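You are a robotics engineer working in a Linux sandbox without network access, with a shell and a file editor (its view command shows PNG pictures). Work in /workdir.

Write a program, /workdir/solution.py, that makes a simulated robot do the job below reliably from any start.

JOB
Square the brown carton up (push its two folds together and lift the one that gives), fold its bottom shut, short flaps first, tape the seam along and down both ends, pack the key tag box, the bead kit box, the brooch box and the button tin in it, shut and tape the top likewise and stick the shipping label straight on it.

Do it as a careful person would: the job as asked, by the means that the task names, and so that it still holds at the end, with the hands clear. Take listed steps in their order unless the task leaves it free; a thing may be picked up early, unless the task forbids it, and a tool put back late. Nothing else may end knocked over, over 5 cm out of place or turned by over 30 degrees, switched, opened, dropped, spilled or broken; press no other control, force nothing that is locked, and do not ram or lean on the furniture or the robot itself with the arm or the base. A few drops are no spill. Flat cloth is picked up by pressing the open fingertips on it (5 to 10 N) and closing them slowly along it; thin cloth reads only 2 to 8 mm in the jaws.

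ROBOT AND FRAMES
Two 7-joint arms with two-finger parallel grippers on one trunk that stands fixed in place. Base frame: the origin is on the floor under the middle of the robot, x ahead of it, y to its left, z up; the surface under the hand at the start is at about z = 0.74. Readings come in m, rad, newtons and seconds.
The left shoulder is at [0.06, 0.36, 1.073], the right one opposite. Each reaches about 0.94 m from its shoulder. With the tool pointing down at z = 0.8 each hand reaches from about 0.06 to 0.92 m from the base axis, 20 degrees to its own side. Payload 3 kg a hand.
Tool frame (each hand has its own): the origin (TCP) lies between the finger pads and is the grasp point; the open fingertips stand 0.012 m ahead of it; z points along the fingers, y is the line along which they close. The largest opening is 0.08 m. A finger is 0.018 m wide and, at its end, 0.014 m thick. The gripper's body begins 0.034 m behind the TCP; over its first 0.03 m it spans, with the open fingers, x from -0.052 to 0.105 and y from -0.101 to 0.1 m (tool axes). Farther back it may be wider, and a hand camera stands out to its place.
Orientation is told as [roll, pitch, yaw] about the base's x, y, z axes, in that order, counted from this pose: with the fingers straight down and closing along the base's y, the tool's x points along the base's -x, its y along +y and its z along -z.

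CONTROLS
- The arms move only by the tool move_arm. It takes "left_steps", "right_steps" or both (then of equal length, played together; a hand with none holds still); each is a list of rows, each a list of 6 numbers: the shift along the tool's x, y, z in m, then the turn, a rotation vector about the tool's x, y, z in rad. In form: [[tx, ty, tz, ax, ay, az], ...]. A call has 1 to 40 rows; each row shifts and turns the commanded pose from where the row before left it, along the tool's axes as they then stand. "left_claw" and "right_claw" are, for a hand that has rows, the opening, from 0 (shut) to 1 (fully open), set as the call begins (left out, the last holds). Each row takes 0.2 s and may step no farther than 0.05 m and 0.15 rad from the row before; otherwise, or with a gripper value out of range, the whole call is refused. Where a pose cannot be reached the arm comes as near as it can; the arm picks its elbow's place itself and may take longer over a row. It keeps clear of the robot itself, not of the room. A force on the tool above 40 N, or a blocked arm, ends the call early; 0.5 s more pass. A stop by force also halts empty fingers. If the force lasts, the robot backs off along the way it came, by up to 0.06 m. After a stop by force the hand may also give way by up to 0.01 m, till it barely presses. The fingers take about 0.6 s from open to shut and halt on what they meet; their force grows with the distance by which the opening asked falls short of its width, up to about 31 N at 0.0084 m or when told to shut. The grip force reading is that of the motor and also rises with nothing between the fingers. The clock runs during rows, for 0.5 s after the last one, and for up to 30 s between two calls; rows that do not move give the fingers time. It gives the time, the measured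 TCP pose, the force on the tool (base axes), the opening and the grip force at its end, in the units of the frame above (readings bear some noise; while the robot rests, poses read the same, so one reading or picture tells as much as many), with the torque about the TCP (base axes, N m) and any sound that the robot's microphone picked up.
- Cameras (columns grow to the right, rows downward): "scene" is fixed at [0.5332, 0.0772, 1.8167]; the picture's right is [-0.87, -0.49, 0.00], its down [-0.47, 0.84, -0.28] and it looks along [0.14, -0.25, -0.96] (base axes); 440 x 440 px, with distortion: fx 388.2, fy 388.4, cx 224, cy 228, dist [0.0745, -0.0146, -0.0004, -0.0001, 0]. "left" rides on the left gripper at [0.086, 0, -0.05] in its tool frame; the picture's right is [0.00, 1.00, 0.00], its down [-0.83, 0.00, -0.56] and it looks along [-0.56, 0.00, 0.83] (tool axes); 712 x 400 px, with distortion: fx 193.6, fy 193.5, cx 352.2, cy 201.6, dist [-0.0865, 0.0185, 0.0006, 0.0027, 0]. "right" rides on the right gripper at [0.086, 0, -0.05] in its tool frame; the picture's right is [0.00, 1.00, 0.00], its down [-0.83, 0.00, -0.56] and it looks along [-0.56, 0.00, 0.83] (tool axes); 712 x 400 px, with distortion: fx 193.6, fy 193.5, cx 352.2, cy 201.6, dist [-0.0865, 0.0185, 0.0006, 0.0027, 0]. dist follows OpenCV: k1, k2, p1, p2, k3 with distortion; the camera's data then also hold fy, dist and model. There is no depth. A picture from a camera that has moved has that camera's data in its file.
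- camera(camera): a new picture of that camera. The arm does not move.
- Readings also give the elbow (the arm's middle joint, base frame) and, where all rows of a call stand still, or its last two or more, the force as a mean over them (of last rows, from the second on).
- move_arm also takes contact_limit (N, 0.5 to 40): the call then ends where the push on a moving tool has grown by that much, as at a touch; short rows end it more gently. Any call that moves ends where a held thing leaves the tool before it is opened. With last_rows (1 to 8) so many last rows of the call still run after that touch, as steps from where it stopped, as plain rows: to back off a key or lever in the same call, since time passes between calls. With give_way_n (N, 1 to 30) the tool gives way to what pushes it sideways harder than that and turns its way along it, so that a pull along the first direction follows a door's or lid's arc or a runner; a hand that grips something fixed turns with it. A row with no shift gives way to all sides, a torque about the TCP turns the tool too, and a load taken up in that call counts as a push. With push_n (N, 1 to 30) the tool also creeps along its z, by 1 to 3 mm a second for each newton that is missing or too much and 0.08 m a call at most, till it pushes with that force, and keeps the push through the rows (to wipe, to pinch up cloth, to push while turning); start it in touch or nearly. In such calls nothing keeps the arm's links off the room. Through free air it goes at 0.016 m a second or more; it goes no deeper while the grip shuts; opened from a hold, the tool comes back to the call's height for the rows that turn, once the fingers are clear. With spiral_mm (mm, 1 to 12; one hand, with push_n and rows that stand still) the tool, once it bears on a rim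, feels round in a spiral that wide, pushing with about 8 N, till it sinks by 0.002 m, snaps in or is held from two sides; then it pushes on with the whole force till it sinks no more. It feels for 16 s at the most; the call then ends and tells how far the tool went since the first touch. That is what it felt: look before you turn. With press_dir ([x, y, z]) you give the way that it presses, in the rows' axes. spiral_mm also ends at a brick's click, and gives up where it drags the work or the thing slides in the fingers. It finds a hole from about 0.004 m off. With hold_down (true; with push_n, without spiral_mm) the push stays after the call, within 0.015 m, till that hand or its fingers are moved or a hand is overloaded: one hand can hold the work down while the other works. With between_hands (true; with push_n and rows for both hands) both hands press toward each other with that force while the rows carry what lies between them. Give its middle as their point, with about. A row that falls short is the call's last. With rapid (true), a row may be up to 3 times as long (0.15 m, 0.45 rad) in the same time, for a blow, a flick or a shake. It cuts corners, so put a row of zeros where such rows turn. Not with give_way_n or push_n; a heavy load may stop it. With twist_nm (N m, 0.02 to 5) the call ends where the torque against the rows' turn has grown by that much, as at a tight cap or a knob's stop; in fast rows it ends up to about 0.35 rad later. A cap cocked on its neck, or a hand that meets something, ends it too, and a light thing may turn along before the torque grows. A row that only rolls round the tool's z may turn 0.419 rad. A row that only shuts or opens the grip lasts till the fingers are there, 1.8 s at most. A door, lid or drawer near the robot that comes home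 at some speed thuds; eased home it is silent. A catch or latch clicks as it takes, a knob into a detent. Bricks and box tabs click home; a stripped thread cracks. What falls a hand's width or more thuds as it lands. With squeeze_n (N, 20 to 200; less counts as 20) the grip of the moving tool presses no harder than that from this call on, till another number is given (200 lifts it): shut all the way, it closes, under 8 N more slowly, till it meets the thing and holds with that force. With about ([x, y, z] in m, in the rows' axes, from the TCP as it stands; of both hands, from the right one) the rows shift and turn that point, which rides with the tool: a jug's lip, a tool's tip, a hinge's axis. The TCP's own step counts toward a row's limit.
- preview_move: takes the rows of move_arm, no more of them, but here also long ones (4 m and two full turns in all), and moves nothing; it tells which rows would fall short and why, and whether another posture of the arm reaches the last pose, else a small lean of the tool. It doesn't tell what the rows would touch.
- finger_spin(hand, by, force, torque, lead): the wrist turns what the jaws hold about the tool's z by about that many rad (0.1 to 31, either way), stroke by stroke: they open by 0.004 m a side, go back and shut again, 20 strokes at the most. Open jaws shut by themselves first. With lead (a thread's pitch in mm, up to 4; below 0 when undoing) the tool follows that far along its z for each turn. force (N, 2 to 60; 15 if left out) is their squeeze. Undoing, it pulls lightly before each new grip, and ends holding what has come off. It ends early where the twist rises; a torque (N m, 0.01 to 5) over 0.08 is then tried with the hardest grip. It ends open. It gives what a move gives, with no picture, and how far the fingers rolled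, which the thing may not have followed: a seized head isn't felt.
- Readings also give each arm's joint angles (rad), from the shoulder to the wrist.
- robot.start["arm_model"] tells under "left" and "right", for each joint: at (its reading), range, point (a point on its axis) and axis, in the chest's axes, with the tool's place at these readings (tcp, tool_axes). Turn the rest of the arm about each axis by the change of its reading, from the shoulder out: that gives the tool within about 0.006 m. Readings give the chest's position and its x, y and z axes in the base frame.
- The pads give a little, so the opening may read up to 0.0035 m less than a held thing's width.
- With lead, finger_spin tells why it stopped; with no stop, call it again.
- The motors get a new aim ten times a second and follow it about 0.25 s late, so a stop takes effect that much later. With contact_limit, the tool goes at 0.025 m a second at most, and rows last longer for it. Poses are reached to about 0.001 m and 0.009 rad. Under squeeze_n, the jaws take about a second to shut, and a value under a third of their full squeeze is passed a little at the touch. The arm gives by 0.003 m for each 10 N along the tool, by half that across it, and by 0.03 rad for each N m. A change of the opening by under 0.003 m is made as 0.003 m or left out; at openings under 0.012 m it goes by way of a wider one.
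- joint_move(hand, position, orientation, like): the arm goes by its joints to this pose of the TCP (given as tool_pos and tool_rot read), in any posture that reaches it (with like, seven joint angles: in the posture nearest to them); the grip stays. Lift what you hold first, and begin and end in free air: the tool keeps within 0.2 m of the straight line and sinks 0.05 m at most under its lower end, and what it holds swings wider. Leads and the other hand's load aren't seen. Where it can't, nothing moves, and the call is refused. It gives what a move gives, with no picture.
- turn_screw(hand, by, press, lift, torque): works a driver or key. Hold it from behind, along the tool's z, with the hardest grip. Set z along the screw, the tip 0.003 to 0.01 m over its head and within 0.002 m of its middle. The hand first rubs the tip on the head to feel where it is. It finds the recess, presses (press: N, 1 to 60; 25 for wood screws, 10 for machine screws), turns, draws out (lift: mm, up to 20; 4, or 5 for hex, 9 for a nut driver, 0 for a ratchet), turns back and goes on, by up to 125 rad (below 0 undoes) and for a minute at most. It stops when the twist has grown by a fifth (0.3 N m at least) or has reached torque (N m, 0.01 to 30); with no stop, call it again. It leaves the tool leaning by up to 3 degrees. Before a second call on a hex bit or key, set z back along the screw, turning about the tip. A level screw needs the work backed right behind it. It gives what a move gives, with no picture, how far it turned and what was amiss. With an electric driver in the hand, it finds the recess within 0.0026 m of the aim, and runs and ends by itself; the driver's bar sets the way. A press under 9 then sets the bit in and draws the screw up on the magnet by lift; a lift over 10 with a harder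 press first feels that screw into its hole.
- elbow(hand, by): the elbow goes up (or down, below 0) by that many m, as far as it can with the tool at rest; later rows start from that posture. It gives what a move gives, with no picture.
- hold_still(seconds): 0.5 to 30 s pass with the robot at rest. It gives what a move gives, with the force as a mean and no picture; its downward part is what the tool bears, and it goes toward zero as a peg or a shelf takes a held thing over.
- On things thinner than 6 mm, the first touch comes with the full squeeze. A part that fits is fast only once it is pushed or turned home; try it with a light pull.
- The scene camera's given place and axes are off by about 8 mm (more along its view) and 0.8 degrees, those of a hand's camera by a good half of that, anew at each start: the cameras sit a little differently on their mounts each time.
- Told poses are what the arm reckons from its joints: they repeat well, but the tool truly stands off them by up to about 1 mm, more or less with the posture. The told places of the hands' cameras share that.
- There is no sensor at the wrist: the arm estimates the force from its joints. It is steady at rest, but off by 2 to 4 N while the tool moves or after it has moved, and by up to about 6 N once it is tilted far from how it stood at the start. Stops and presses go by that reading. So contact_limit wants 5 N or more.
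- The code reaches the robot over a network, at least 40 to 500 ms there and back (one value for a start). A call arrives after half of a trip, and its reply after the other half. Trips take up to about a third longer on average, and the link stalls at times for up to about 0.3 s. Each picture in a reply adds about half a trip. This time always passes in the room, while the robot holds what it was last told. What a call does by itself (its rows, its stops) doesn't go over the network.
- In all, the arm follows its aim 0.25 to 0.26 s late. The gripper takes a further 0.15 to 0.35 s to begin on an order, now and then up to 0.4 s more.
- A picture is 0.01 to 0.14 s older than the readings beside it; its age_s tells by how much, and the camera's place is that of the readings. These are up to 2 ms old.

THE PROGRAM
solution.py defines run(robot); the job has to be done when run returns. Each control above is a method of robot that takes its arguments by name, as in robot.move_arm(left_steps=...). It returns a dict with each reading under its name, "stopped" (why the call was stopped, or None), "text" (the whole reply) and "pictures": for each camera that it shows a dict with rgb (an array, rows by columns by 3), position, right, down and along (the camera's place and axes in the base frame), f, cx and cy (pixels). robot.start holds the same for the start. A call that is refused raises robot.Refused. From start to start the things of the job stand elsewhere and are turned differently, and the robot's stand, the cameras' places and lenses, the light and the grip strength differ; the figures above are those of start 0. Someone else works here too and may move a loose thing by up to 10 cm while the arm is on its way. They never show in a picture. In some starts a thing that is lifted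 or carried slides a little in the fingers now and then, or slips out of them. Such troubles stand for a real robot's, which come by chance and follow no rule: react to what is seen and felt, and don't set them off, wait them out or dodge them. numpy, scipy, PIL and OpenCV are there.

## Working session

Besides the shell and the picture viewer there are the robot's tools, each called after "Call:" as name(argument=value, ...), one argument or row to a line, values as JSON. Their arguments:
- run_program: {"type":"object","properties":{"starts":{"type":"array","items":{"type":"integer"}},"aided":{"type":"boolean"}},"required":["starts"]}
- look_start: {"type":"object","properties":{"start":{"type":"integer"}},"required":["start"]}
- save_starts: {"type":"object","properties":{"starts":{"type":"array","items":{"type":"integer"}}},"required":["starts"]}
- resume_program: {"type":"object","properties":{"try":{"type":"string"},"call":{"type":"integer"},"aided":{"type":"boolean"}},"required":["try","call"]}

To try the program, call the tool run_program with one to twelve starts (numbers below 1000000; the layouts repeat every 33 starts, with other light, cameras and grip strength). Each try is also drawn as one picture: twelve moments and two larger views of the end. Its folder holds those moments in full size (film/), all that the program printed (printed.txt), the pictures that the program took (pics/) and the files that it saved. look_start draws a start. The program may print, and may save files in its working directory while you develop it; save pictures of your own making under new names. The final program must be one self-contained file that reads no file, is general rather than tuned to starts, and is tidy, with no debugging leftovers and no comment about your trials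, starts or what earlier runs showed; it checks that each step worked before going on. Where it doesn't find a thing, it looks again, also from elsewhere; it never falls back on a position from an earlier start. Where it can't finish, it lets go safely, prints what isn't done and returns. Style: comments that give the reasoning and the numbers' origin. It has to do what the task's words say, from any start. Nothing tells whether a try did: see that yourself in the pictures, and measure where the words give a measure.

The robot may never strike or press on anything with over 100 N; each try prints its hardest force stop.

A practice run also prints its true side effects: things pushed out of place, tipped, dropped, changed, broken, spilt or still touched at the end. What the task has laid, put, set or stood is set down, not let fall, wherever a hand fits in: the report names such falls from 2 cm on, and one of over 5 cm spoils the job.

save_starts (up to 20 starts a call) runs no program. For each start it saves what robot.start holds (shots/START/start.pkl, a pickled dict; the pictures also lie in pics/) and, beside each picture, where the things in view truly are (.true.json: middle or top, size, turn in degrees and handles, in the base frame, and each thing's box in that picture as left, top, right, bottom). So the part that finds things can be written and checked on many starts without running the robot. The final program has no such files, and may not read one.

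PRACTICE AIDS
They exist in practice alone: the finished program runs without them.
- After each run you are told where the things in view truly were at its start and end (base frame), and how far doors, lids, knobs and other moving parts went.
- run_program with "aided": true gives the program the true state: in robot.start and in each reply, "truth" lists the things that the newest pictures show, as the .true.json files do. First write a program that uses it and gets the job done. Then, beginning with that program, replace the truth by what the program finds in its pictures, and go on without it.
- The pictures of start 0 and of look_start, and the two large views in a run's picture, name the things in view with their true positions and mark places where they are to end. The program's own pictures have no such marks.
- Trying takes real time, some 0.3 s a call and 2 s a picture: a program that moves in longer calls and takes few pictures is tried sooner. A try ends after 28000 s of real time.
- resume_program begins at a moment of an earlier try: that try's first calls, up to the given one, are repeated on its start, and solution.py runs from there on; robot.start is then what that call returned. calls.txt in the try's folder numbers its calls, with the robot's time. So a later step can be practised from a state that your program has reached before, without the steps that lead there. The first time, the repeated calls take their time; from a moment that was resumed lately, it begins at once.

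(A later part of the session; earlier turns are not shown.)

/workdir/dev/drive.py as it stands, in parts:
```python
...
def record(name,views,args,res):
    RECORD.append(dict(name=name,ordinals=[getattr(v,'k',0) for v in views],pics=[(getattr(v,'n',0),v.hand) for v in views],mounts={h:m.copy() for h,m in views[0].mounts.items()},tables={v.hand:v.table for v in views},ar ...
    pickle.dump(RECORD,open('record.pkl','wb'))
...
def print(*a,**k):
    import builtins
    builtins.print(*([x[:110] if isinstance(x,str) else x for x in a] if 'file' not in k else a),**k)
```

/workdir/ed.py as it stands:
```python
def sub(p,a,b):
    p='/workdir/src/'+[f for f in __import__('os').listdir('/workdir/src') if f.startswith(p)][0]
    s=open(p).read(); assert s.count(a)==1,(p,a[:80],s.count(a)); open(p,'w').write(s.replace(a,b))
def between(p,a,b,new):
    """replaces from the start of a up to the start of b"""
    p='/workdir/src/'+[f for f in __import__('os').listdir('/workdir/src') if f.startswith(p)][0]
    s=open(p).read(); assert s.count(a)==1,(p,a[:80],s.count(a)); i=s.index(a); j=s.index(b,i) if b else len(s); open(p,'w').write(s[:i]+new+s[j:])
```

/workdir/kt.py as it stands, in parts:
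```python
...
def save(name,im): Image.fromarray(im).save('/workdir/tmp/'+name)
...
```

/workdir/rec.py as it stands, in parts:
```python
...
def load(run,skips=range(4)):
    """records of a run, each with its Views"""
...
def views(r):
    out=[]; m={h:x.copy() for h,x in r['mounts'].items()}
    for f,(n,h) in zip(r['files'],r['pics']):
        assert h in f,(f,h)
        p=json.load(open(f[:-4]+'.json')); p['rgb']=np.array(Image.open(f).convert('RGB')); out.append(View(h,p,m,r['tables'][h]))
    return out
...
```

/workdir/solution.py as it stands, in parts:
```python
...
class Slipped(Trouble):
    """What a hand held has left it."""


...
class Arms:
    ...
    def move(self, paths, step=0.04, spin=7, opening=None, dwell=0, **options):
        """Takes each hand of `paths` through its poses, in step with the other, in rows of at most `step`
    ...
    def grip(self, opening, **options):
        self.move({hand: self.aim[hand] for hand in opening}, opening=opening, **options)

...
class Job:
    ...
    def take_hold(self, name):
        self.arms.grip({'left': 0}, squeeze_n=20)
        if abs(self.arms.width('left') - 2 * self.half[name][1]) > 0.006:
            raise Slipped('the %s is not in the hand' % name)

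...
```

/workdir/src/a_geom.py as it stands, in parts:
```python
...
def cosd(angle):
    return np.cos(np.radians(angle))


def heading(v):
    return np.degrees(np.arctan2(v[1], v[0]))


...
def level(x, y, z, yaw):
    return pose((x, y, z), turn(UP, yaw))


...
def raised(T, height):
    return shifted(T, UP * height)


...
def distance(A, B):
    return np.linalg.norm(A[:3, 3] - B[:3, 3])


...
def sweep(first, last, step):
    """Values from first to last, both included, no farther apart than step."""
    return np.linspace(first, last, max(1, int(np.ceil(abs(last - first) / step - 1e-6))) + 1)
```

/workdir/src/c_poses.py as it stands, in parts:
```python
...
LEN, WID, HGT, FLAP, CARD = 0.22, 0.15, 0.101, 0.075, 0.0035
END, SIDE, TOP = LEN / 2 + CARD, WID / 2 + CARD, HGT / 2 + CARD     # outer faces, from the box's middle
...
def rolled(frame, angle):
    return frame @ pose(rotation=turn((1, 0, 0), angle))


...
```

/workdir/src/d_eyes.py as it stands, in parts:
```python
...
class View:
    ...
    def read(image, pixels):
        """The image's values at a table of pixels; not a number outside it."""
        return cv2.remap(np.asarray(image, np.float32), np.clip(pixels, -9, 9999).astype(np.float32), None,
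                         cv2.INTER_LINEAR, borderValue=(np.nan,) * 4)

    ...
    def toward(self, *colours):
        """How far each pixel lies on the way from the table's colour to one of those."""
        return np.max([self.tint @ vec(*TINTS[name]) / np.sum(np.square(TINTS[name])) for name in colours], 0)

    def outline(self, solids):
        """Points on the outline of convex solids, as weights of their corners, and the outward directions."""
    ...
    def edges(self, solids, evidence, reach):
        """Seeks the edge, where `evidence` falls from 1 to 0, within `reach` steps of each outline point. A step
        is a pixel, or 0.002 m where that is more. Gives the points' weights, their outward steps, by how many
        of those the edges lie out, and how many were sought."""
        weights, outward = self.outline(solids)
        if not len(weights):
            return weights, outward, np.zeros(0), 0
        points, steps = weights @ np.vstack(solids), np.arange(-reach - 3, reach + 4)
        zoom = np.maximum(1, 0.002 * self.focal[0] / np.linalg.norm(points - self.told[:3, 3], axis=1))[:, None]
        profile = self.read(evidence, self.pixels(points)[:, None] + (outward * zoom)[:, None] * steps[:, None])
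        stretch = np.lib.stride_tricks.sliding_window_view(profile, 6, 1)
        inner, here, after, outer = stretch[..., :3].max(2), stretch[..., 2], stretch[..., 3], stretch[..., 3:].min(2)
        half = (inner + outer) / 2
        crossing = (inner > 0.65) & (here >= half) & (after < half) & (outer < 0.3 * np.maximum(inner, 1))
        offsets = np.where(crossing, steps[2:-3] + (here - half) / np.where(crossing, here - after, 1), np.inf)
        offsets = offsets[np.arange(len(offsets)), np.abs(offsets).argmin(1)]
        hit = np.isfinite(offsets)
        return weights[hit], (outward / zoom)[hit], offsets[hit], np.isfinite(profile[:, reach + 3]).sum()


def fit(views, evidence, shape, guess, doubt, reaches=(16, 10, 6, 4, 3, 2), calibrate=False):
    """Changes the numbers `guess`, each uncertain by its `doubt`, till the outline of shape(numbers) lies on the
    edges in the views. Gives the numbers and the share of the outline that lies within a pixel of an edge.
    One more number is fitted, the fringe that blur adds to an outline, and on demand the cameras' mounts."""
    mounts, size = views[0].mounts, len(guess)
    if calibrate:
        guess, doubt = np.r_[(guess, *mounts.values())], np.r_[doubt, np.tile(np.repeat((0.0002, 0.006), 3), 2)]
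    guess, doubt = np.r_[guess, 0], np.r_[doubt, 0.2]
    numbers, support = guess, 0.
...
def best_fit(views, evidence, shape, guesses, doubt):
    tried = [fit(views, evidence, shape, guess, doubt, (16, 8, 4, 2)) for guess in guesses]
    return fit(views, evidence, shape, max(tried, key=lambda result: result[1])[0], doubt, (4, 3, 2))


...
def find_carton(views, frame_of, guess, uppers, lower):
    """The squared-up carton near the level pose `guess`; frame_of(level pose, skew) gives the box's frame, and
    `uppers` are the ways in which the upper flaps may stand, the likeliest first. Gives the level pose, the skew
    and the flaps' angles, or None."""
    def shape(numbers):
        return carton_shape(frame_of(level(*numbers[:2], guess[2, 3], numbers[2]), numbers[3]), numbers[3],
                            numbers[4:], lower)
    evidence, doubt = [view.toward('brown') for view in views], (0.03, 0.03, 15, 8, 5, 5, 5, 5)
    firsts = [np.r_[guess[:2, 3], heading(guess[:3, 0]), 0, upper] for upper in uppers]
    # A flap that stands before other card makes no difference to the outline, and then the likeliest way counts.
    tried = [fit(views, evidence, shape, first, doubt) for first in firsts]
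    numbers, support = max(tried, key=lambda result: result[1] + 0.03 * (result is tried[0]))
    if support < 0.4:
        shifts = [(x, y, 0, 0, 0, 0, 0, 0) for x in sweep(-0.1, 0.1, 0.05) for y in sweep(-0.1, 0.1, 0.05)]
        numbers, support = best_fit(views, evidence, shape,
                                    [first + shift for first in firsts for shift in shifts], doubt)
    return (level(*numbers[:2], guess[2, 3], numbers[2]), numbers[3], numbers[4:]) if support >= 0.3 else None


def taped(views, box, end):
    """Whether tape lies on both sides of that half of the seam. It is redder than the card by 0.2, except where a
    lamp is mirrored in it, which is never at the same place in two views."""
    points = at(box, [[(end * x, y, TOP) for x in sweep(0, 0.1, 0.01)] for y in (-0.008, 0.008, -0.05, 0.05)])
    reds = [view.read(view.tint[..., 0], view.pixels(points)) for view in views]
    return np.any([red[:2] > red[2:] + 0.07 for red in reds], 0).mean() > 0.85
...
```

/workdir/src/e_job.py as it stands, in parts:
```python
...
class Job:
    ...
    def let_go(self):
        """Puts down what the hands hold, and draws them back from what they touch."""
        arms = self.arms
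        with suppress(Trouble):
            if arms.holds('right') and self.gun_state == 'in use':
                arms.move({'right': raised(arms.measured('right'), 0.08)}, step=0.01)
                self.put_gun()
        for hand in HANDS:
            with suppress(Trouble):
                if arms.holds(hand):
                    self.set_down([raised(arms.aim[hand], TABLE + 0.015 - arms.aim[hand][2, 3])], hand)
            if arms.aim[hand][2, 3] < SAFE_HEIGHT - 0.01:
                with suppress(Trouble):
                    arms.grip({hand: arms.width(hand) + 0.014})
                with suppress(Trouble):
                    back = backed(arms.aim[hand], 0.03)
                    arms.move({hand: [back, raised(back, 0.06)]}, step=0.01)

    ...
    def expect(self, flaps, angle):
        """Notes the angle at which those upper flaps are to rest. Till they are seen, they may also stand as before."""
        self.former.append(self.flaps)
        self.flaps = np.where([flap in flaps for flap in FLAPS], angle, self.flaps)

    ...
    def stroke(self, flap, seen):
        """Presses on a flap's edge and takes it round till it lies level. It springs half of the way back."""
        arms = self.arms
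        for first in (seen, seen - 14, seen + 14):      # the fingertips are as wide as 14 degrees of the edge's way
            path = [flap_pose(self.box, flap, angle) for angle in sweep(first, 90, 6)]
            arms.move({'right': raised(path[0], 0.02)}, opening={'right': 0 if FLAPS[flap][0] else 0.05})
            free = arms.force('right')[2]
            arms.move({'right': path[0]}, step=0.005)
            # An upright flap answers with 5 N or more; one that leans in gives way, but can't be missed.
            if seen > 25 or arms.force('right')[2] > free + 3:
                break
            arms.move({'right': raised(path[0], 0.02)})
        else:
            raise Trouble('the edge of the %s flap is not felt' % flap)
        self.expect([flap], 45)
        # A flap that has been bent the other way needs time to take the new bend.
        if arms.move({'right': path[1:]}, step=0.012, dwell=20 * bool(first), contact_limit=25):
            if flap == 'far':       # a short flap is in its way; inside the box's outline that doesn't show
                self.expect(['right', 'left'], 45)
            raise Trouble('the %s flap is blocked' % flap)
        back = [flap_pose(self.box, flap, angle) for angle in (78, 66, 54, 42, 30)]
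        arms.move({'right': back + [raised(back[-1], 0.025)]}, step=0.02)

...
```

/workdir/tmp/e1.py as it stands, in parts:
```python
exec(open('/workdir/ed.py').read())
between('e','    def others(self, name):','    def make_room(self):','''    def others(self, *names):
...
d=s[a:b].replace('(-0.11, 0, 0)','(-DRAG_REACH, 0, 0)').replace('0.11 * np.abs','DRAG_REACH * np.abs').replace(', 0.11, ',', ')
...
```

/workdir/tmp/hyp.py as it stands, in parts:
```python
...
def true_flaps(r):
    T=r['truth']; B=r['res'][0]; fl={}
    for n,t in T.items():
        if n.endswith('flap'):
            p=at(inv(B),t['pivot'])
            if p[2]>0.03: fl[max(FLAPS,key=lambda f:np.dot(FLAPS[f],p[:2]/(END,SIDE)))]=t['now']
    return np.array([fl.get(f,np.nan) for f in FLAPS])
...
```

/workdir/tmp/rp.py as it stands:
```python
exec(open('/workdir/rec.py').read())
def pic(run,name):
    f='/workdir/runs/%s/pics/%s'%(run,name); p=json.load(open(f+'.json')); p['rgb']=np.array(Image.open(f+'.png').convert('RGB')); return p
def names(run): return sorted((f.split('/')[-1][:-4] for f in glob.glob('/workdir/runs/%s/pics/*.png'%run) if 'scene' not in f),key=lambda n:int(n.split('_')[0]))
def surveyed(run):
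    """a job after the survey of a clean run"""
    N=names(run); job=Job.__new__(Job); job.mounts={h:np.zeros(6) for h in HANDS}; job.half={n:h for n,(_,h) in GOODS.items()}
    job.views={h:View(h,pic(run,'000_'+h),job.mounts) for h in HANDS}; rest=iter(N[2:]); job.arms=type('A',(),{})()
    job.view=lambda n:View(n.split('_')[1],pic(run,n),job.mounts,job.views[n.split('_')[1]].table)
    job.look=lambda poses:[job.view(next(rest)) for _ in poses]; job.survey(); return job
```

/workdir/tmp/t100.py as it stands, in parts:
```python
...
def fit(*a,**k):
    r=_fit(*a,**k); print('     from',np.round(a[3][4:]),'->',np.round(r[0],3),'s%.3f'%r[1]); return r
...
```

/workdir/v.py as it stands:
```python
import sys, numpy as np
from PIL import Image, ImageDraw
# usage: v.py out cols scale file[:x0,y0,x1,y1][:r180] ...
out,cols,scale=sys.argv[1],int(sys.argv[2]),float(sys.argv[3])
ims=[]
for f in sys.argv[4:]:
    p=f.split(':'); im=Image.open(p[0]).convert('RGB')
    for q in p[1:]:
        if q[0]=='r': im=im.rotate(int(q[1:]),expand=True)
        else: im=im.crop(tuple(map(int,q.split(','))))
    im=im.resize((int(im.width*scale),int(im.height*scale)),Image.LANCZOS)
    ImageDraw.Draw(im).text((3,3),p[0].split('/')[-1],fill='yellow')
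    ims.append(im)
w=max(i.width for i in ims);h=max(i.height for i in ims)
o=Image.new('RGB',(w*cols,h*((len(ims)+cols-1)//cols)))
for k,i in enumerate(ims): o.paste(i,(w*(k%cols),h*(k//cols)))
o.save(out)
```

```bash
cd /workdir; python3 - <<'EOF'
exec(open('/workdir/ed.py').read())
between('d',"    evidence, doubt = [view.toward('brown') for view in views], (0.03, 0.03, 15, 8, 5, 5, 5, 5)","    return (level(*numbers[:2], guess[2, 3], numbers[2]), numbers[3], numbers[4:]) if support",
'''    evidence, doubt = [view.toward('brown') for view in views], (0.03, 0.03, 15, 8, 5, 5, 5, 5)

    def best_way(place):
        # A flap that stands before other card hardly shows in the outline, and then the likeliest way counts.
        # The grain accounts for up to 6 points of misfit, a short flap's edge in the wrong place for about 20.
        tried = [fit(views, evidence, shape, np.r_[place, upper], doubt) for upper in uppers]
        misfits = [sum(view.misfit(shape(numbers), image) for view, image in zip(views, evidence))
                   for numbers, _ in tried]
        misfits[0] -= 10
        return tried[np.argmin(misfits)]
    first = np.r_[guess[:2, 3], heading(guess[:3, 0]), 0]
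    numbers, support = best_way(first)
    if support < 0.4:
        guesses = [np.r_[first + (x, y, 0, 0), upper] for upper in uppers
                   for x in sweep(-0.1, 0.1, 0.05) for y in sweep(-0.1, 0.1, 0.05)]
        numbers, support = best_way(best_fit(views, evidence, shape, guesses, doubt)[0][:4])
''')
sub('d','''        return weights[hit], (outward / zoom)[hit], offsets[hit], np.isfinite(profile[:, reach + 3]).sum()
''','''        return weights[hit], (outward / zoom)[hit], offsets[hit], np.isfinite(profile[:, reach + 3]).sum()

    def misfit(self, solids, evidence):
        """How many outline points lack the thing's colour 3 pixels inside, or still have it 3 pixels outside."""
        weights, outward = self.outline(solids)
        if not len(weights):
            return 0
        pixels = self.pixels(weights @ np.vstack(solids))
        inside, outside = self.read(evidence, np.array([pixels - 3 * outward, pixels + 3 * outward]))
        return np.sum(inside < 0.4) + np.sum(np.abs(outside - 1) < 0.25)
''')
sub('e','''        self.expect([flap], 45)
        # A flap that has been bent''','''        # A flap that has been bent''')
sub('e','''        arms = self.arms
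        for first in (seen, seen - 14, seen + 14):''','''        arms = self.arms
        self.expect([flap], 45)     # that also holds if its edge isn't felt: then it is likely to be folded already
        for first in (seen, seen - 14, seen + 14):''')
EOF
cat > tmp/fc.py <<'EOF'
exec(open('/workdir/tmp/hyp.py').read().split('def one')[0])
def on_its_side(floor, skew): return rolled(raised(floor, CARD / 2 + (SIDE - CARD / 2) * cosd(skew)), 90)
def one(run):
    rows=[]
    try: R=load(run)
    except Exception: return rows
    for k,r in enumerate(R):
        if r['name']!='find_carton' or np.ndim(r['args'][2])<2: continue
        lying,guess,uppers,lower=r['args']
        try: V=views(r)
        except Exception: continue
        n=find_carton(V,on_its_side if lying else lambda b,s:b,guess,list(uppers),lower); o=r['res']
        if (n is None)!=(o is None): rows.append('%s %d new %s old %s'%(run,k,n is not None,o is not None))
        elif n is not None and (distance(n[0],o[0])>0.002 or np.abs(n[2]-o[2]).max()>8): rows.append('%s %d moved %.1f mm flaps new %s old %s true %s'%(run,k,1000*distance(n[0],o[0]),np.round(n[2]),np.round(o[2]),np.round(true_flaps(r))))
        else: rows.append('')
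    return rows
if __name__=='__main__':
    from multiprocessing import Pool
    runs=[d.split('/')[-2] for d in sorted(glob.glob('/workdir/runs/1[23]*/record.pkl'))]
    A=sum(Pool(2).map(one,runs,1),[]); print(len(A)); print('\n'.join(a for a in A if a))
EOF
cd tmp; python3 t100.py | grep "^('"; time timeout 550 python3 fc.py
```

```text
('135_left', '136_right') [ 0.  0. -0.  0.]
('148_right', '149_left') [50.  0. -0.  0.]
('160_right', '161_left') [88.  0. -0.  0.]
('171_right', '172_left') [86. 49. -0.  0.]
('189_left', '190_right') [83. 49. -0.  0.]
('210_left', '211_right') [82. 49. -0.  0.]
965
121_start12 16 moved 1.3 mm flaps new [87. 87. 46.  0.] old [86. 88. 37.  2.] true [90. 89. 45.  0.]
129_start16 69 moved 1.5 mm flaps new [ 85.  87.  48. -18.] old [ 88.  89.  34. -17.] true [ 86.  87.  45. -18.]
real	1m52.187s
user	2m34.866s
sys	0m2.533s
```

```bash
cd /workdir; python3 - <<'EOF'
from PIL import Image
ims=[Image.open('runs/137_start%d/film.png'%s).crop((120,600,1280,1000)) for s in (101,102,103)]
o=Image.new('RGB',(1160,1200))
for i,m in enumerate(ims): o.paste(m,(0,400*i))
o.save('tmp/o.png')
EOF
```

```text
(no output)
```

View /workdir/tmp/o.png

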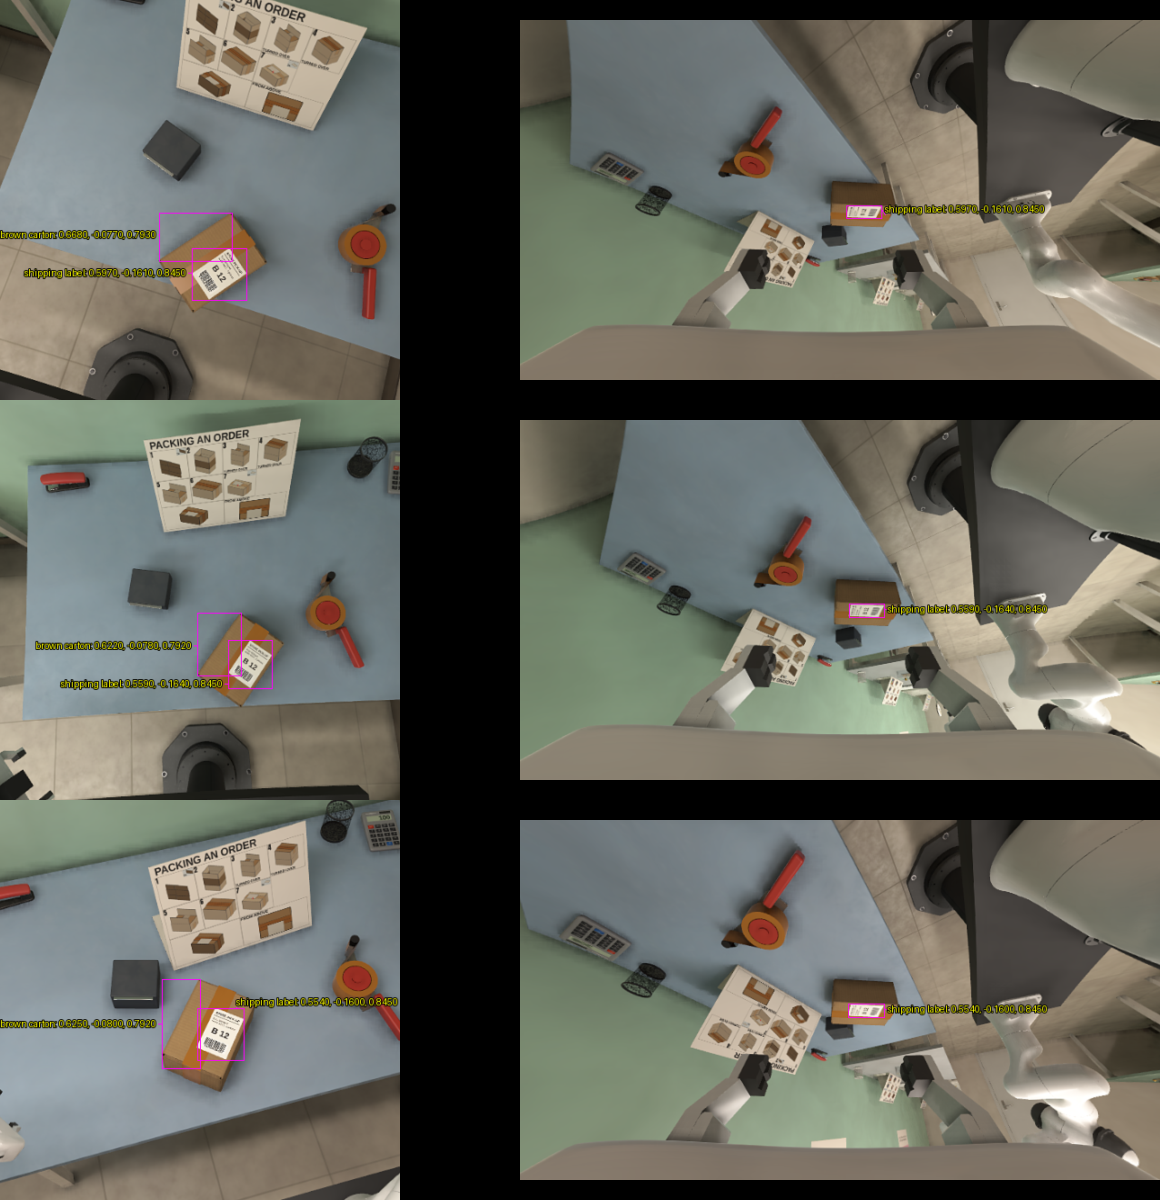

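```bash
cd /workdir; grep -B7 -A2 "FAILED making" runs/133_start30/log.txt | sed 's/ q\[[^]]*\]//g' | cut -c1-260; sed -n '/    def drag(self/,/    def grasps(self/p;/    def take_hold(self/,/    def free_place/p;/    def set_down(self/,/    def square_up/p' src/e_job.py; sed -n 19,75p runs/137_start103/calls.txt | awk '{printf "%s:%s:%s ",$1,$2,substr($4,1,1)}'
```

```text
#48 t95  L [0.671 0.096 0.801] F[0.1 0.1 -2.7] w0.0762 
#49 t97  L [0.671 0.096 0.772] F[-0.2 0.7 -2.4] w0.0762 
#50 t98  L [0.672 0.097 0.772] F[0 0.8 -2.8] w0.0602 
#51 t100  L [0.671 0.097 0.832] F[-1.4 -2.2 -2.1] w0.0602 
#52 t103  L [0.68 0.3 0.798] F[0 -0.5 -1.4] w0.0602 
#53 t106  L [0.68 0.299 0.772] F[-0.7 -1.6 2.7] w0.0602 >> stopped in row 12 (left hand): the force on the tool changed by as much as was asked; the commanded pose now lies on the row's line, as far along as the tool got
#54 t108  L [0.679 0.299 0.771] F[0.5 -0.4 -0.6] w0.0653 >> stopped in row 1 (left hand): the force on the tool passed its limit at 40 N (the readings are from after the stop); the commanded pose is now the measured one
FAILED making room Trouble('stopped in row 1 (left hand): the force on the tool passed its limit at 40 N (the readings are from after the s arrive:307 < move:290 < grip:318 < set_down:1562 < put_aside:1484
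  TRUTH#55  carton [0.741, -0.207, 0.742] yaw -92.0 tilt 0
#56 t109  L [0.679 0.299 0.772] F[0.3 -0.5 -0.8] w0.0792 
    def drag(self):
        """Both hands press on the flat carton with 10 N and take it along: they grip it better than the table."""
        def plan(flat):
            way = self.flat_way(flat)
            yaw = heading(flat[:3, 0])
            by = wrap(WORK_YAW - yaw)
            first = np.clip(np.mean(DRAG_RANGE) - by / 2, *DRAG_RANGE)
            last = np.clip(first + by, *DRAG_RANGE)
            # Where the left hand would have to stretch, both go toward it, as far as they stay on the carton.
            stretch = (SHOULDER['left'] - at(level(*flat[:3, 3], first), (-DRAG_REACH, 0, 0))) * (1, 1, 0)
            room = np.maximum(vec(0.165, 0.105, 0) - DRAG_REACH * np.abs(turn(UP, first - yaw)[:, 0]), 0)
            aside = np.clip(max(0, np.linalg.norm(stretch) - 0.7) * unit(stretch) @ flat[:3, :3], -room, room)
            frames = [level(*(T[:3, 3] + turn(UP, yaw + now - first) @ aside), now)
                      for T, now in zip(way, (first, first, last, last))]
            frames = densify(frames if abs(last - first - by) < 1 else frames[:3], 0.05, 6)
            return {hand: [drag_pose(hand, frames[0], 0.1), drag_pose(hand, frames[0], 0.012)]
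                    + [drag_pose(hand, T, -0.004) for T in frames] + [drag_pose(hand, frames[-1], 0.05)]
                    for hand in HANDS}
        paths = plan(self.approach('flat carton', self.see_flat, self.flat, plan))
        self.arms.move({hand: path[1] for hand, path in paths.items()}, opening={hand: 0 for hand in HANDS}, step=0.02)
        self.arms.move({hand: path[2] for hand, path in paths.items()}, step=0.005)
        self.flat = level(*self.site, TABLE, WORK_YAW)
        self.arms.move({hand: path[3:] for hand, path in paths.items()}, step=0.015, spin=5)
        self.flat = self.seek('flat carton', self.see_flat, HANDS, self.flat)

    def grasps(self, name, choices=None, shift=0):
    def take_hold(self, name):
        self.arms.grip({'left': 0}, squeeze_n=20)
        if abs(self.arms.width('left') - 2 * self.half[name][1]) > 0.006:
            raise Slipped('the %s is not in the hand' % name)

    def free_place(self, name, *following):
    def set_down(self, path, hand='left'):
        self.arms.move({hand: path}, step=0.0025, contact_limit=6)
        self.arms.grip({hand: self.arms.width(hand) + 0.014})

    # ------------------------------------------------------------ the carton

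    def square_up(self):
19:32.4:c 20:41.3:m 21:44.5:j 22:45.4:m 23:50.5:m 24:52.6:m 25:52.7:c 26:54.0:m 27:55.5:m 28:57.1:m 29:58.5:m 30:60.7:m 31:63.9:m 32:65.1:m 33:66.3:m 34:70.8:m 35:72.8:m 36:72.9:c 37:74.3:m 38:75.8:m 39:77.4:m 40:78.8:m 41:81.6:m 42:84.9:m 43:86.1:m 44:87.3:m 45:93.1:m 46:95.1:m 47:95.2:c 48:96.7:m 49:98.3:m 50:99.8:m 51:102.2:m 52:104.6:m 53:109.1:j 54:110.3:m 55:110.4:c 56:113.3:m 57:114.5:m 58:114.6:c 59:116.1:m 60:118.7:j 61:120.0:m 62:120.1:c 63:125.2:m 64:128.2:j 65:130.2:m 66:130.3:c 67:131.8:m 68:133.2:m 69:135.0:m 70:136.4:m 71:140.4:m 72:143.7:m 73:144.9:m 74:146.1:m 75:150.8:m 
```

```bash
cd /workdir; sed -n '/    def grasps(self/,/    def take_hold(self/p' src/e_job.py; ls runs/137_start103/pics | grep png | head -20 | tr '\n' ' '; F=$(ls runs/137_start103/pics/*_left.png | sed -n '7,9p'); python3 v.py tmp/o.png 2 1 $F
```

```text
    def grasps(self, name, choices=None, shift=0):
        """Grasps on one of the goods, or on it after a shift. They come best first, each with its merit: room round
        the hand, and plainness."""
        half, rated = self.half[name], []
        spins = range(0, 360, 30 if name == 'button tin' else 180)
        offsets = (0, 0.02, -0.02) if half[0] > 0.04 else (0,)
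        choices = choices or [(offset, depth, lean, tilt) for offset in offsets for depth in (0.018, 0.012)
                              for lean in (0, 20, -20) for tilt in (0, 12, -12, 22, -22)]
        things, points = self.others(name), hand_points(2 * half[1] + 0.016)
        for spin in spins:
            for offset, depth, lean, tilt in choices:
                grasp = grasp_pose(half, spin, offset, depth, lean, tilt)
                tool = shifted(self.goods[name], shift) @ grasp
                room = min(clearance(at(tool, points), things), at(tool, points)[:, 2].min() - TABLE, 0.008)
                awkward = abs(lean) / 20 + abs(tilt) / 8 + abs(offset) / 0.02 + abs(depth - 0.018) / 0.01 + tool[0, 0]
                rated.append((room - 0.0007 * awkward, grasp))
        return sorted(rated, key=lambda entry: -entry[0])

    def best_grasp(self, name, choices, onward):
        """The merit of the best grasp that the arm can make, the grasp and its path; onward(grasp) is what follows."""
        for merit, grasp in self.grasps(name, choices)[:40]:
            tool = self.goods[name] @ grasp
            path = [raised(tool, 0.075), tool, raised(tool, 0.06)] + onward(grasp)
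            if merit > -0.004 and self.arms.ease('left', path) > 0.1:
                return merit, grasp, path
        return -1, None, None

    def pick(self, name, choices, onward):
        """Takes one of the goods up with the left hand, and gives the grasp."""
        chosen, self.handled = [], name

        def find(views):
            found = find_good(views, self.table, name, self.half[name])
            if found is None:
                return None
            # Of the turns in which the thing looks the same, keep the one that it was known by.
            spin = wrap(heading(found[:3, 0]) - heading(self.goods[name][:3, 0]), 180) * (name != 'button tin')
            return level(*found[:3, 3], heading(self.goods[name][:3, 0]) + spin)

        def plan(place):
            self.goods[name] = place
            _, grasp, path = self.best_grasp(name, choices, onward)
            if grasp is None:
                raise Trouble('the %s cannot be grasped where it lies' % name)
            chosen.append(grasp)
            return {'left': path}

        self.goods[name] = self.approach(name, find, self.goods[name], plan)
        tool = self.goods[name] @ chosen[-1]
        self.arms.move({'left': raised(tool, 0.03)}, opening={'left': 2 * self.half[name][1] + 0.016}, step=0.02)
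        self.arms.move({'left': tool}, step=0.008)
        self.take_hold(name)
        self.arms.move({'left': raised(tool, 0.06)}, step=0.015)
        return chosen[-1]

    def take_hold(self, name):
000_left.png 000_right.png 000_scene.png 006_left.png 007_right.png 015_left.png 016_right.png 022_left.png 023_right.png 031_left.png 045_left.png 059_left.png 070_left.png 073_left.png 078_left.png 083_left.png 097_left.png 113_left.png 114_right.png 122_left.png 
```

View /workdir/tmp/o.png

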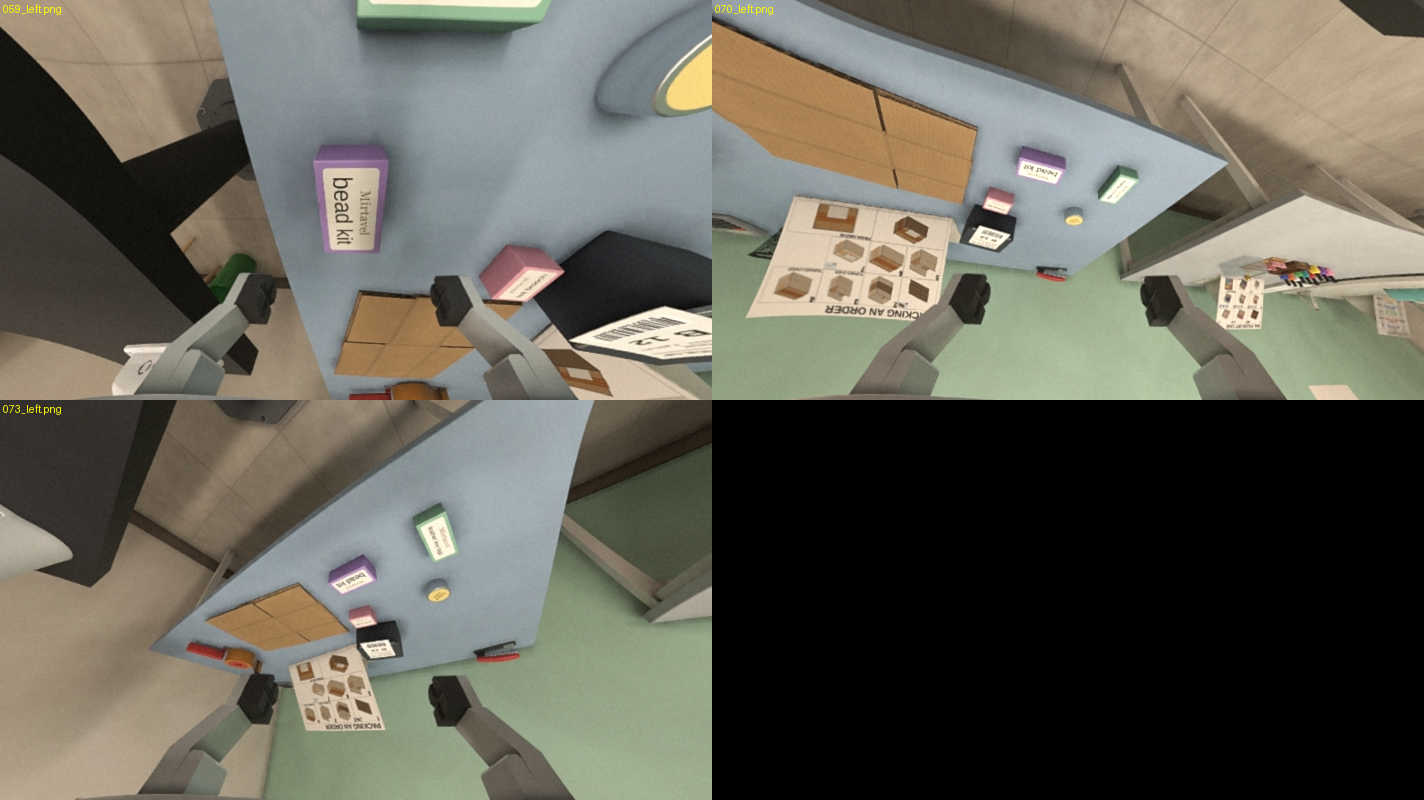

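```bash
cd /workdir; python3 - <<'EOF'
exec(open('/workdir/ed.py').read())
sub('e','''        self.arms.move({'left': tool}, step=0.008)
        self.take_hold(name)
''','''        # If it has been moved since that look, a finger may land on it; 15 N are less than the lightest grip.
        self.arms.move({'left': tool}, step=0.005, contact_limit=15)
        if distance(self.arms.aim['left'], tool) > 0.005:
            raise Slipped('the fingers do not get down beside the %s' % name)
        self.take_hold(name)
''')
sub('a','"""What a hand held has left it."""','"""What a hand held has left it, or was not there to be taken."""')
EOF
cat src/*.py > solution.py; awk 'length>120{print FILENAME":"FNR": "length}' solution.py; python3 -c "import solution; print('ok')"; cp -r src old/src_138; cd tmp; timeout 100 python3 world.py 1 10 1 5 6 2>&1 | tail -8 | cut -c1-170
```

```text
ok
== 5/1 site [ 0.61 -0.06] key(0.57,0.30) bea(0.77,0.26)  (41s)
== 6/1 site [ 0.59 -0.11] but(0.49,0.24) key(0.70,0.22) bro(0.58,0.24) bea(0.51,0.34)  (41s)
```

Call:
run_program(
  starts=[104,105,106,107,108],
)

```text
start 104: the program ran to its end; ended at 1856 s after 790 calls; force stops 0; side effects: none; picture: runs/138_start104/film.png
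truly, at the start (base frame, m): brown carton middle [0.66, -0.056, 0.742], turned -68.0 degrees; key tag box middle [0.61, 0.17, 0.754], turned -15.0 degrees; brown carton inside top [0.619, -0.073, 0.818], turned -68.0 degrees; bead kit box middle [0.768, 0.143, 0.757], turned 32.0 degrees; brooch box middle [0.655, 0.369, 0.756], turned 38.0 degrees; button tin middle [0.668, 0.25, 0.754], turned 3.0 degrees; shipping label middle [0.882, 0.167, 0.815], turned -104.0 degrees; brown carton back wall middle [0.718, -0.195, 0.751], turned to 178.0 degrees (shut 90.0, open 0.0); brown carton back bottom flap middle [0.636, -0.229, 0.751], turned to 0.0 degrees (shut 90.0, open 0.0); brown carton left wall middle [0.647, -0.024, 0.748], turned to 2.0 degrees (shut 90.0, open 0.0); brown carton front bottom flap middle [0.578, -0.09, 0.742], turned to 0.0 degrees (shut 90.0, open 0.0); brown carton back top flap middle [0.8, -0.161, 0.751], turned to 0.0 degrees (shut 90.0, open 0.0); brown carton left bottom flap middle [0.569, -0.056, 0.748], turned to 0.0 degrees (shut 90.0, open 0.0); brown carton front top flap middle [0.743, -0.022, 0.742], turned to 0.0 degrees (shut 90.0, open 0.0); brown carton left top flap middle [0.726, 0.009, 0.748], turned to 0.0 degrees (shut 90.0, open 0.0); red tape gun middle [0.711, -0.383, 0.769], turned 10.0 degrees
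truly, at the end (base frame, m): brown carton middle [0.669, -0.077, 0.792], turned -40.0 degrees; shipping label middle [0.596, -0.159, 0.845], turned -130.0 degrees
truly, parts that move: brown carton back wall turns from 90 (shut) to 0 (open) degrees: 178 at the start, 45 to 178 on the way, 91.5 at the end; brown carton back bottom flap turns from 90 (shut) to 0 (open) degrees: 0 at the start, -1.2 to 90.3 on the way, 90 at the end; brown carton left wall turns from 90 (shut) to 0 (open) degrees: 2 at the start, 2 to 135 on the way, 88.5 at the end; brown carton front bottom flap turns from 90 (shut) to 0 (open) degrees: 0 at the start, 0 to 90.3 on the way, 90 at the end; brown carton back top flap turns from 90 (shut) to 0 (open) degrees: 0 at the start, -1.1 to 90.3 on the way, 90.2 at the end; brown carton left bottom flap turns from 90 (shut) to 0 (open) degrees: 0 at the start, 0 to 147.9 on the way, 89.7 at the end; brown carton front top flap turns from 90 (shut) to 0 (open) degrees: 0 at the start, -126.6 to 90.3 on the way, 90.2 at the end; brown carton left top flap turns from 90 (shut) to 0 (open) degrees: 0 at the start, -0.6 to 146.5 on the way, 89.9 at the end
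Trouble in making room: the fingers do not get down beside the key tag box
The carton is packed, taped and labelled.

start 105: the program ran to its end; ended at 1237 s after 529 calls; force stops 0; side effects: none; picture: runs/138_start105/film.png
truly, at the start (base frame, m): brown carton middle [0.589, -0.212, 0.742], turned -79.0 degrees; key tag box middle [0.69, -0.015, 0.754], turned 26.0 degrees; brown carton inside top [0.545, -0.221, 0.818], turned -79.0 degrees; bead kit box middle [0.508, 0.109, 0.757], turned -82.0 degrees; brooch box middle [0.595, 0.21, 0.756], turned 49.0 degrees; button tin middle [0.521, -0.004, 0.754], turned 141.0 degrees; shipping label middle [0.805, 0.056, 0.815], turned -75.0 degrees; brown carton back bottom flap middle [0.53, -0.376, 0.751], turned to 0.0 degrees (shut 90.0, open 0.0); brown carton front bottom flap middle [0.501, -0.229, 0.742], turned to 0.0 degrees (shut 90.0, open 0.0); brown carton back wall middle [0.617, -0.359, 0.751], turned to 178.0 degrees (shut 90.0, open 0.0); brown carton left bottom flap middle [0.498, -0.194, 0.748], turned to 0.0 degrees (shut 90.0, open 0.0); brown carton left wall middle [0.582, -0.178, 0.748], turned to 2.0 degrees (shut 90.0, open 0.0); brown carton back top flap middle [0.704, -0.343, 0.751], turned to 0.0 degrees (shut 90.0, open 0.0); brown carton front top flap middle [0.676, -0.196, 0.742], turned to 0.0 degrees (shut 90.0, open 0.0); brown carton left top flap middle [0.665, -0.162, 0.748], turned to 0.0 degrees (shut 90.0, open 0.0); label feeder middle [0.83, 0.062, 0.777], turned -75.0 degrees
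truly, at the end (base frame, m): brown carton middle [0.523, -0.157, 0.866], turned -53.0 degrees; key tag box middle [0.694, 0.213, 0.754], turned -10.0 degrees; brown carton inside top [0.584, -0.111, 0.911], turned -53.0 degrees; bead kit box middle [0.506, 0.32, 0.757], turned 0.0 degrees; brooch box middle [0.581, 0.24, 0.756], turned 90.0 degrees; button tin middle [0.478, 0.22, 0.754], turned 141.0 degrees; shipping label middle [0.805, 0.056, 0.815], turned -75.0 degrees; brown carton right wall middle [0.651, -0.2, 0.866], turned to 89.9 degrees (shut 90.0, open 0.0); brown carton right bottom flap middle [0.628, -0.17, 0.915], turned to 87.2 degrees (shut 90.0, open 0.0); red tape gun middle [0.845, -0.229, 0.767], turned -74.0 degrees; leaflet middle [1.048, -0.268, 0.873], turned -90.0 degrees; brown carton front bottom flap middle [0.547, -0.139, 0.94], turned to 53.2 degrees (shut 90.0, open 0.0); brown carton right top flap middle [0.651, -0.2, 0.782], turned to 0.1 degrees (shut 90.0, open 0.0); brown carton back bottom flap middle [0.621, -0.083, 0.94], turned to 53.2 degrees (shut 90.0, open 0.0)
truly, parts that move: brown carton back bottom flap turns from 90 (shut) to 0 (open) degrees: 0 at the start, -1.1 to 90.3 on the way, 53.2 at the end; brown carton front bottom flap turns from 90 (shut) to 0 (open) degrees: 0 at the start, 0 to 90.3 on the way, 53.2 at the end; brown carton back wall turns from 90 (shut) to 0 (open) degrees: 178 at the start, 45 to 178 on the way, 90.1 at the end; brown carton left bottom flap turns from 90 (shut) to 0 (open) degrees: 0 at the start, -0.1 to 145.6 on the way, 87.2 at the end; brown carton left wall turns from 90 (shut) to 0 (open) degrees: 2 at the start, 2 to 135 on the way, 89.9 at the end; brown carton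 back top flap turns from 90 (shut) to 0 (open) degrees: 0 at the start, -0.4 to 2.6 on the way, 0.5 at the end; brown carton front top flap turns from 90 (shut) to 0 (open) degrees: 0 at the start, 0 to 1.9 on the way, 1 at the end; brown carton left top flap turns from 90 (shut) to 0 (open) degrees: 0 at the start, 0 to 0 on the way, -0 at the end
Trouble in making room: what was held has left the hand
Trouble in taping the bottom: what was held has left the hand
Trouble in taping the bottom: the tape gun is not to be seen
Trouble in taping the bottom: the tape gun is not to be seen
Trouble in taping the bottom: the tape gun is not to be seen
Trouble in taping the bottom: the tape gun is not to be seen
Not done: taping the bottom, turning it over, packing, folding the top, taping the top, labelling.

start 106: the program ran to its end; ended at 2407 s after 995 calls; force stops 1, the hardest at 40 N; side effects: none; picture: runs/138_start106/film.png
truly, at the start (base frame, m): key tag box middle [0.441, 0.171, 0.754], turned 57.0 degrees; brown carton inside top [0.585, -0.006, 0.818], turned -125.0 degrees; bead kit box middle [0.469, 0.315, 0.757], turned -94.0 degrees; brooch box middle [0.581, 0.299, 0.756], turned 6.0 degrees; button tin middle [0.543, 0.189, 0.754], turned -79.0 degrees; shipping label middle [0.689, 0.215, 0.815], turned -117.0 degrees; brown carton back wall middle [0.535, -0.154, 0.751], turned to 178.0 degrees (shut 90.0, open 0.0); brown carton back bottom flap middle [0.462, -0.103, 0.751], turned to 0.0 degrees (shut 90.0, open 0.0); brown carton right bottom flap middle [0.445, -0.134, 0.744], turned to -0.0 degrees (shut 90.0, open 0.0); brown carton front bottom flap middle [0.548, 0.02, 0.742], turned to 0.0 degrees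 (shut 90.0, open 0.0); brown carton back top flap middle [0.608, -0.205, 0.751], turned to 0.0 degrees (shut 90.0, open 0.0); brown carton left wall middle [0.641, -0.003, 0.748], turned to 2.0 degrees (shut 90.0, open 0.0); brown carton left bottom flap middle [0.572, 0.046, 0.748], turned to 0.0 degrees (shut 90.0, open 0.0); brown carton front top flap middle [0.694, -0.083, 0.742], turned to 0.0 degrees (shut 90.0, open 0.0); brown carton left top flap middle [0.711, -0.052, 0.748], turned to 0.0 degrees (shut 90.0, open 0.0); red tape gun middle [0.69, -0.386, 0.769], turned 27.0 degrees
truly, at the end (base frame, m): brown carton middle [0.623, -0.079, 0.792], turned -39.0 degrees; shipping label middle [0.56, -0.168, 0.845], turned -129.0 degrees
truly, parts that move: brown carton back wall turns from 90 (shut) to 0 (open) degrees: 178 at the start, 45 to 178 on the way, 90.3 at the end; brown carton back bottom flap turns from 90 (shut) to 0 (open) degrees: 0 at the start, -0.4 to 90.3 on the way, 90 at the end; brown carton right bottom flap turns from 90 (shut) to 0 (open) degrees: -0 at the start, -0 to 149.6 on the way, 89.7 at the end; brown carton front bottom flap turns from 90 (shut) to 0 (open) degrees: 0 at the start, 0 to 90.4 on the way, 90 at the end; brown carton back top flap turns from 90 (shut) to 0 (open) degrees: 0 at the start, -0.7 to 90.4 on the way, 90.2 at the end; brown carton left wall turns from 90 (shut) to 0 (open) degrees: 2 at the start, 2 to 135 on the way, 89.7 at the end; brown carton left bottom flap turns from 90 (shut) to 0 (open) degrees: 0 at the start, 0 to 151.9 on the way, 89.7 at the end; brown carton front top flap turns from 90 (shut) to 0 (open) degrees: 0 at the start, -125.8 to 90.4 on the way, 90.1 at the end
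Trouble in making room: the key tag box is not in the hand
Trouble in squaring the carton up: stopped in row 11 (right hand): the force on the tool passed its limit at 40 N (the readings are from after the stop); the commanded pose is now the measured one
Trouble in taping the bottom: what was held has left the hand
Trouble in taping the bottom: the right hand fell short
Trouble in taping the bottom: what was held has left the hand
Trouble in packing: what was held has left the hand
The carton is packed, taped and labelled.

start 107: the program ran to its end; ended at 1973 s after 773 calls; force stops 0; side effects: none; picture: runs/138_start107/film.png
truly, at the start (base frame, m): brown carton middle [0.568, -0.082, 0.742], turned -78.0 degrees; key tag box middle [0.42, 0.081, 0.754], turned 98.0 degrees; brown carton inside top [0.525, -0.091, 0.818], turned -78.0 degrees; bead kit box middle [0.473, 0.211, 0.757], turned -25.0 degrees; brooch box middle [0.612, 0.276, 0.756], turned -90.0 degrees; button tin middle [0.563, 0.095, 0.754], turned -68.0 degrees; shipping label middle [0.762, 0.05, 0.815], turned -62.0 degrees; brown carton back wall middle [0.598, -0.229, 0.751], turned to 178.0 degrees (shut 90.0, open 0.0); brown carton back bottom flap middle [0.511, -0.247, 0.751], turned to 0.0 degrees (shut 90.0, open 0.0); brown carton back top flap middle [0.686, -0.211, 0.751], turned to 0.0 degrees (shut 90.0, open 0.0); brown carton front bottom flap middle [0.481, -0.1, 0.742], turned to 0.0 degrees (shut 90.0, open 0.0); brown carton left wall middle [0.561, -0.048, 0.748], turned to 2.0 degrees (shut 90.0, open 0.0); brown carton left bottom flap middle [0.478, -0.065, 0.748], turned to 0.0 degrees (shut 90.0, open 0.0); brown carton front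 top flap middle [0.655, -0.065, 0.742], turned to 0.0 degrees (shut 90.0, open 0.0); brown carton left top flap middle [0.645, -0.031, 0.748], turned to 0.0 degrees (shut 90.0, open 0.0); red tape gun middle [0.699, -0.51, 0.769], turned -3.0 degrees
truly, at the end (base frame, m): brown carton middle [0.604, -0.114, 0.792], turned -39.0 degrees; shipping label middle [0.543, -0.205, 0.845], turned -128.0 degrees
truly, parts that move: brown carton back wall turns from 90 (shut) to 0 (open) degrees: 178 at the start, 45 to 178 on the way, 90.2 at the end; brown carton back bottom flap turns from 90 (shut) to 0 (open) degrees: 0 at the start, 0 to 90.3 on the way, 90 at the end; brown carton back top flap turns from 90 (shut) to 0 (open) degrees: 0 at the start, -1.2 to 90.3 on the way, 90.3 at the end; brown carton front bottom flap turns from 90 (shut) to 0 (open) degrees: 0 at the start, 0 to 90.3 on the way, 90 at the end; brown carton left wall turns from 90 (shut) to 0 (open) degrees: 2 at the start, 2 to 135 on the way, 89.8 at the end; brown carton left bottom flap turns from 90 (shut) to 0 (open) degrees: 0 at the start, -0.1 to 148.3 on the way, 89.7 at the end; brown carton front top flap turns from 90 (shut) to 0 (open) degrees: 0 at the start, -127.7 to 90.4 on the way, 90.2 at the end; brown carton left top flap turns from 90 (shut) to 0 (open) degrees: 0 at the start, -0.1 to 147.5 on the way, 90 at the end
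The carton is packed, taped and labelled.

start 108: the program ran to its end; ended at 1809 s after 787 calls; force stops 0; side effects: none; picture: runs/138_start108/film.png
truly, at the start (base frame, m): brown carton middle [0.622, -0.173, 0.742], turned 17.0 degrees; key tag box middle [0.607, 0.346, 0.754], turned -96.0 degrees; brown carton inside top [0.635, -0.215, 0.818], turned 17.0 degrees; bead kit box middle [0.54, 0.166, 0.757], turned 138.0 degrees; brooch box middle [0.694, 0.132, 0.756], turned 110.0 degrees; button tin middle [0.498, -0.017, 0.754], turned 19.0 degrees; shipping label middle [0.781, 0.131, 0.815], turned -94.0 degrees; brown carton left wall middle [0.589, -0.183, 0.748], turned to 2.0 degrees (shut 90.0, open 0.0); brown carton left bottom flap middle [0.613, -0.264, 0.748], turned to 0.0 degrees (shut 90.0, open 0.0); brown carton left top flap middle [0.564, -0.101, 0.748], turned to 0.0 degrees (shut 90.0, open 0.0); brown carton front bottom flap middle [0.648, -0.258, 0.742], turned to 0.0 degrees (shut 90.0, open 0.0); brown carton front top flap middle [0.597, -0.088, 0.742], turned to 0.0 degrees (shut 90.0, open 0.0); label feeder middle [0.807, 0.129, 0.777], turned -94.0 degrees; red tape gun middle [0.641, -0.468, 0.769], turned 16.0 degrees; brown carton back wall middle [0.766, -0.13, 0.751], turned to 178.0 degrees (shut 90.0, open 0.0); brown carton back bottom flap middle [0.791, -0.215, 0.751], turned to 0.0 degrees (shut 90.0, open 0.0)
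truly, at the end (base frame, m): brown carton middle [0.627, -0.078, 0.792], turned -38.0 degrees; shipping label middle [0.553, -0.161, 0.845], turned -129.0 degrees
truly, parts that move: brown carton left wall turns from 90 (shut) to 0 (open) degrees: 2 at the start, 2 to 135 on the way, 89.7 at the end; brown carton left bottom flap turns from 90 (shut) to 0 (open) degrees: 0 at the start, -0.2 to 148.6 on the way, 89.7 at the end; brown carton left top flap turns from 90 (shut) to 0 (open) degrees: 0 at the start, 0 to 146 on the way, 89.9 at the end; brown carton front bottom flap turns from 90 (shut) to 0 (open) degrees: 0 at the start, 0 to 90.3 on the way, 90 at the end; brown carton front top flap turns from 90 (shut) to 0 (open) degrees: 0 at the start, -126.5 to 90.3 on the way, 90.2 at the end; brown carton back wall turns from 90 (shut) to 0 (open) degrees: 178 at the start, 45 to 178 on the way, 90.3 at the end; brown carton back bottom flap turns from 90 (shut) to 0 (open) degrees: 0 at the start, -0.6 to 90.3 on the way, 90 at the end; brown carton back top flap turns from 90 (shut) to 0 (open) degrees: 0 at the start, -0.9 to 90.3 on the way, 90.2 at the end
The carton is packed, taped and labelled.
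```

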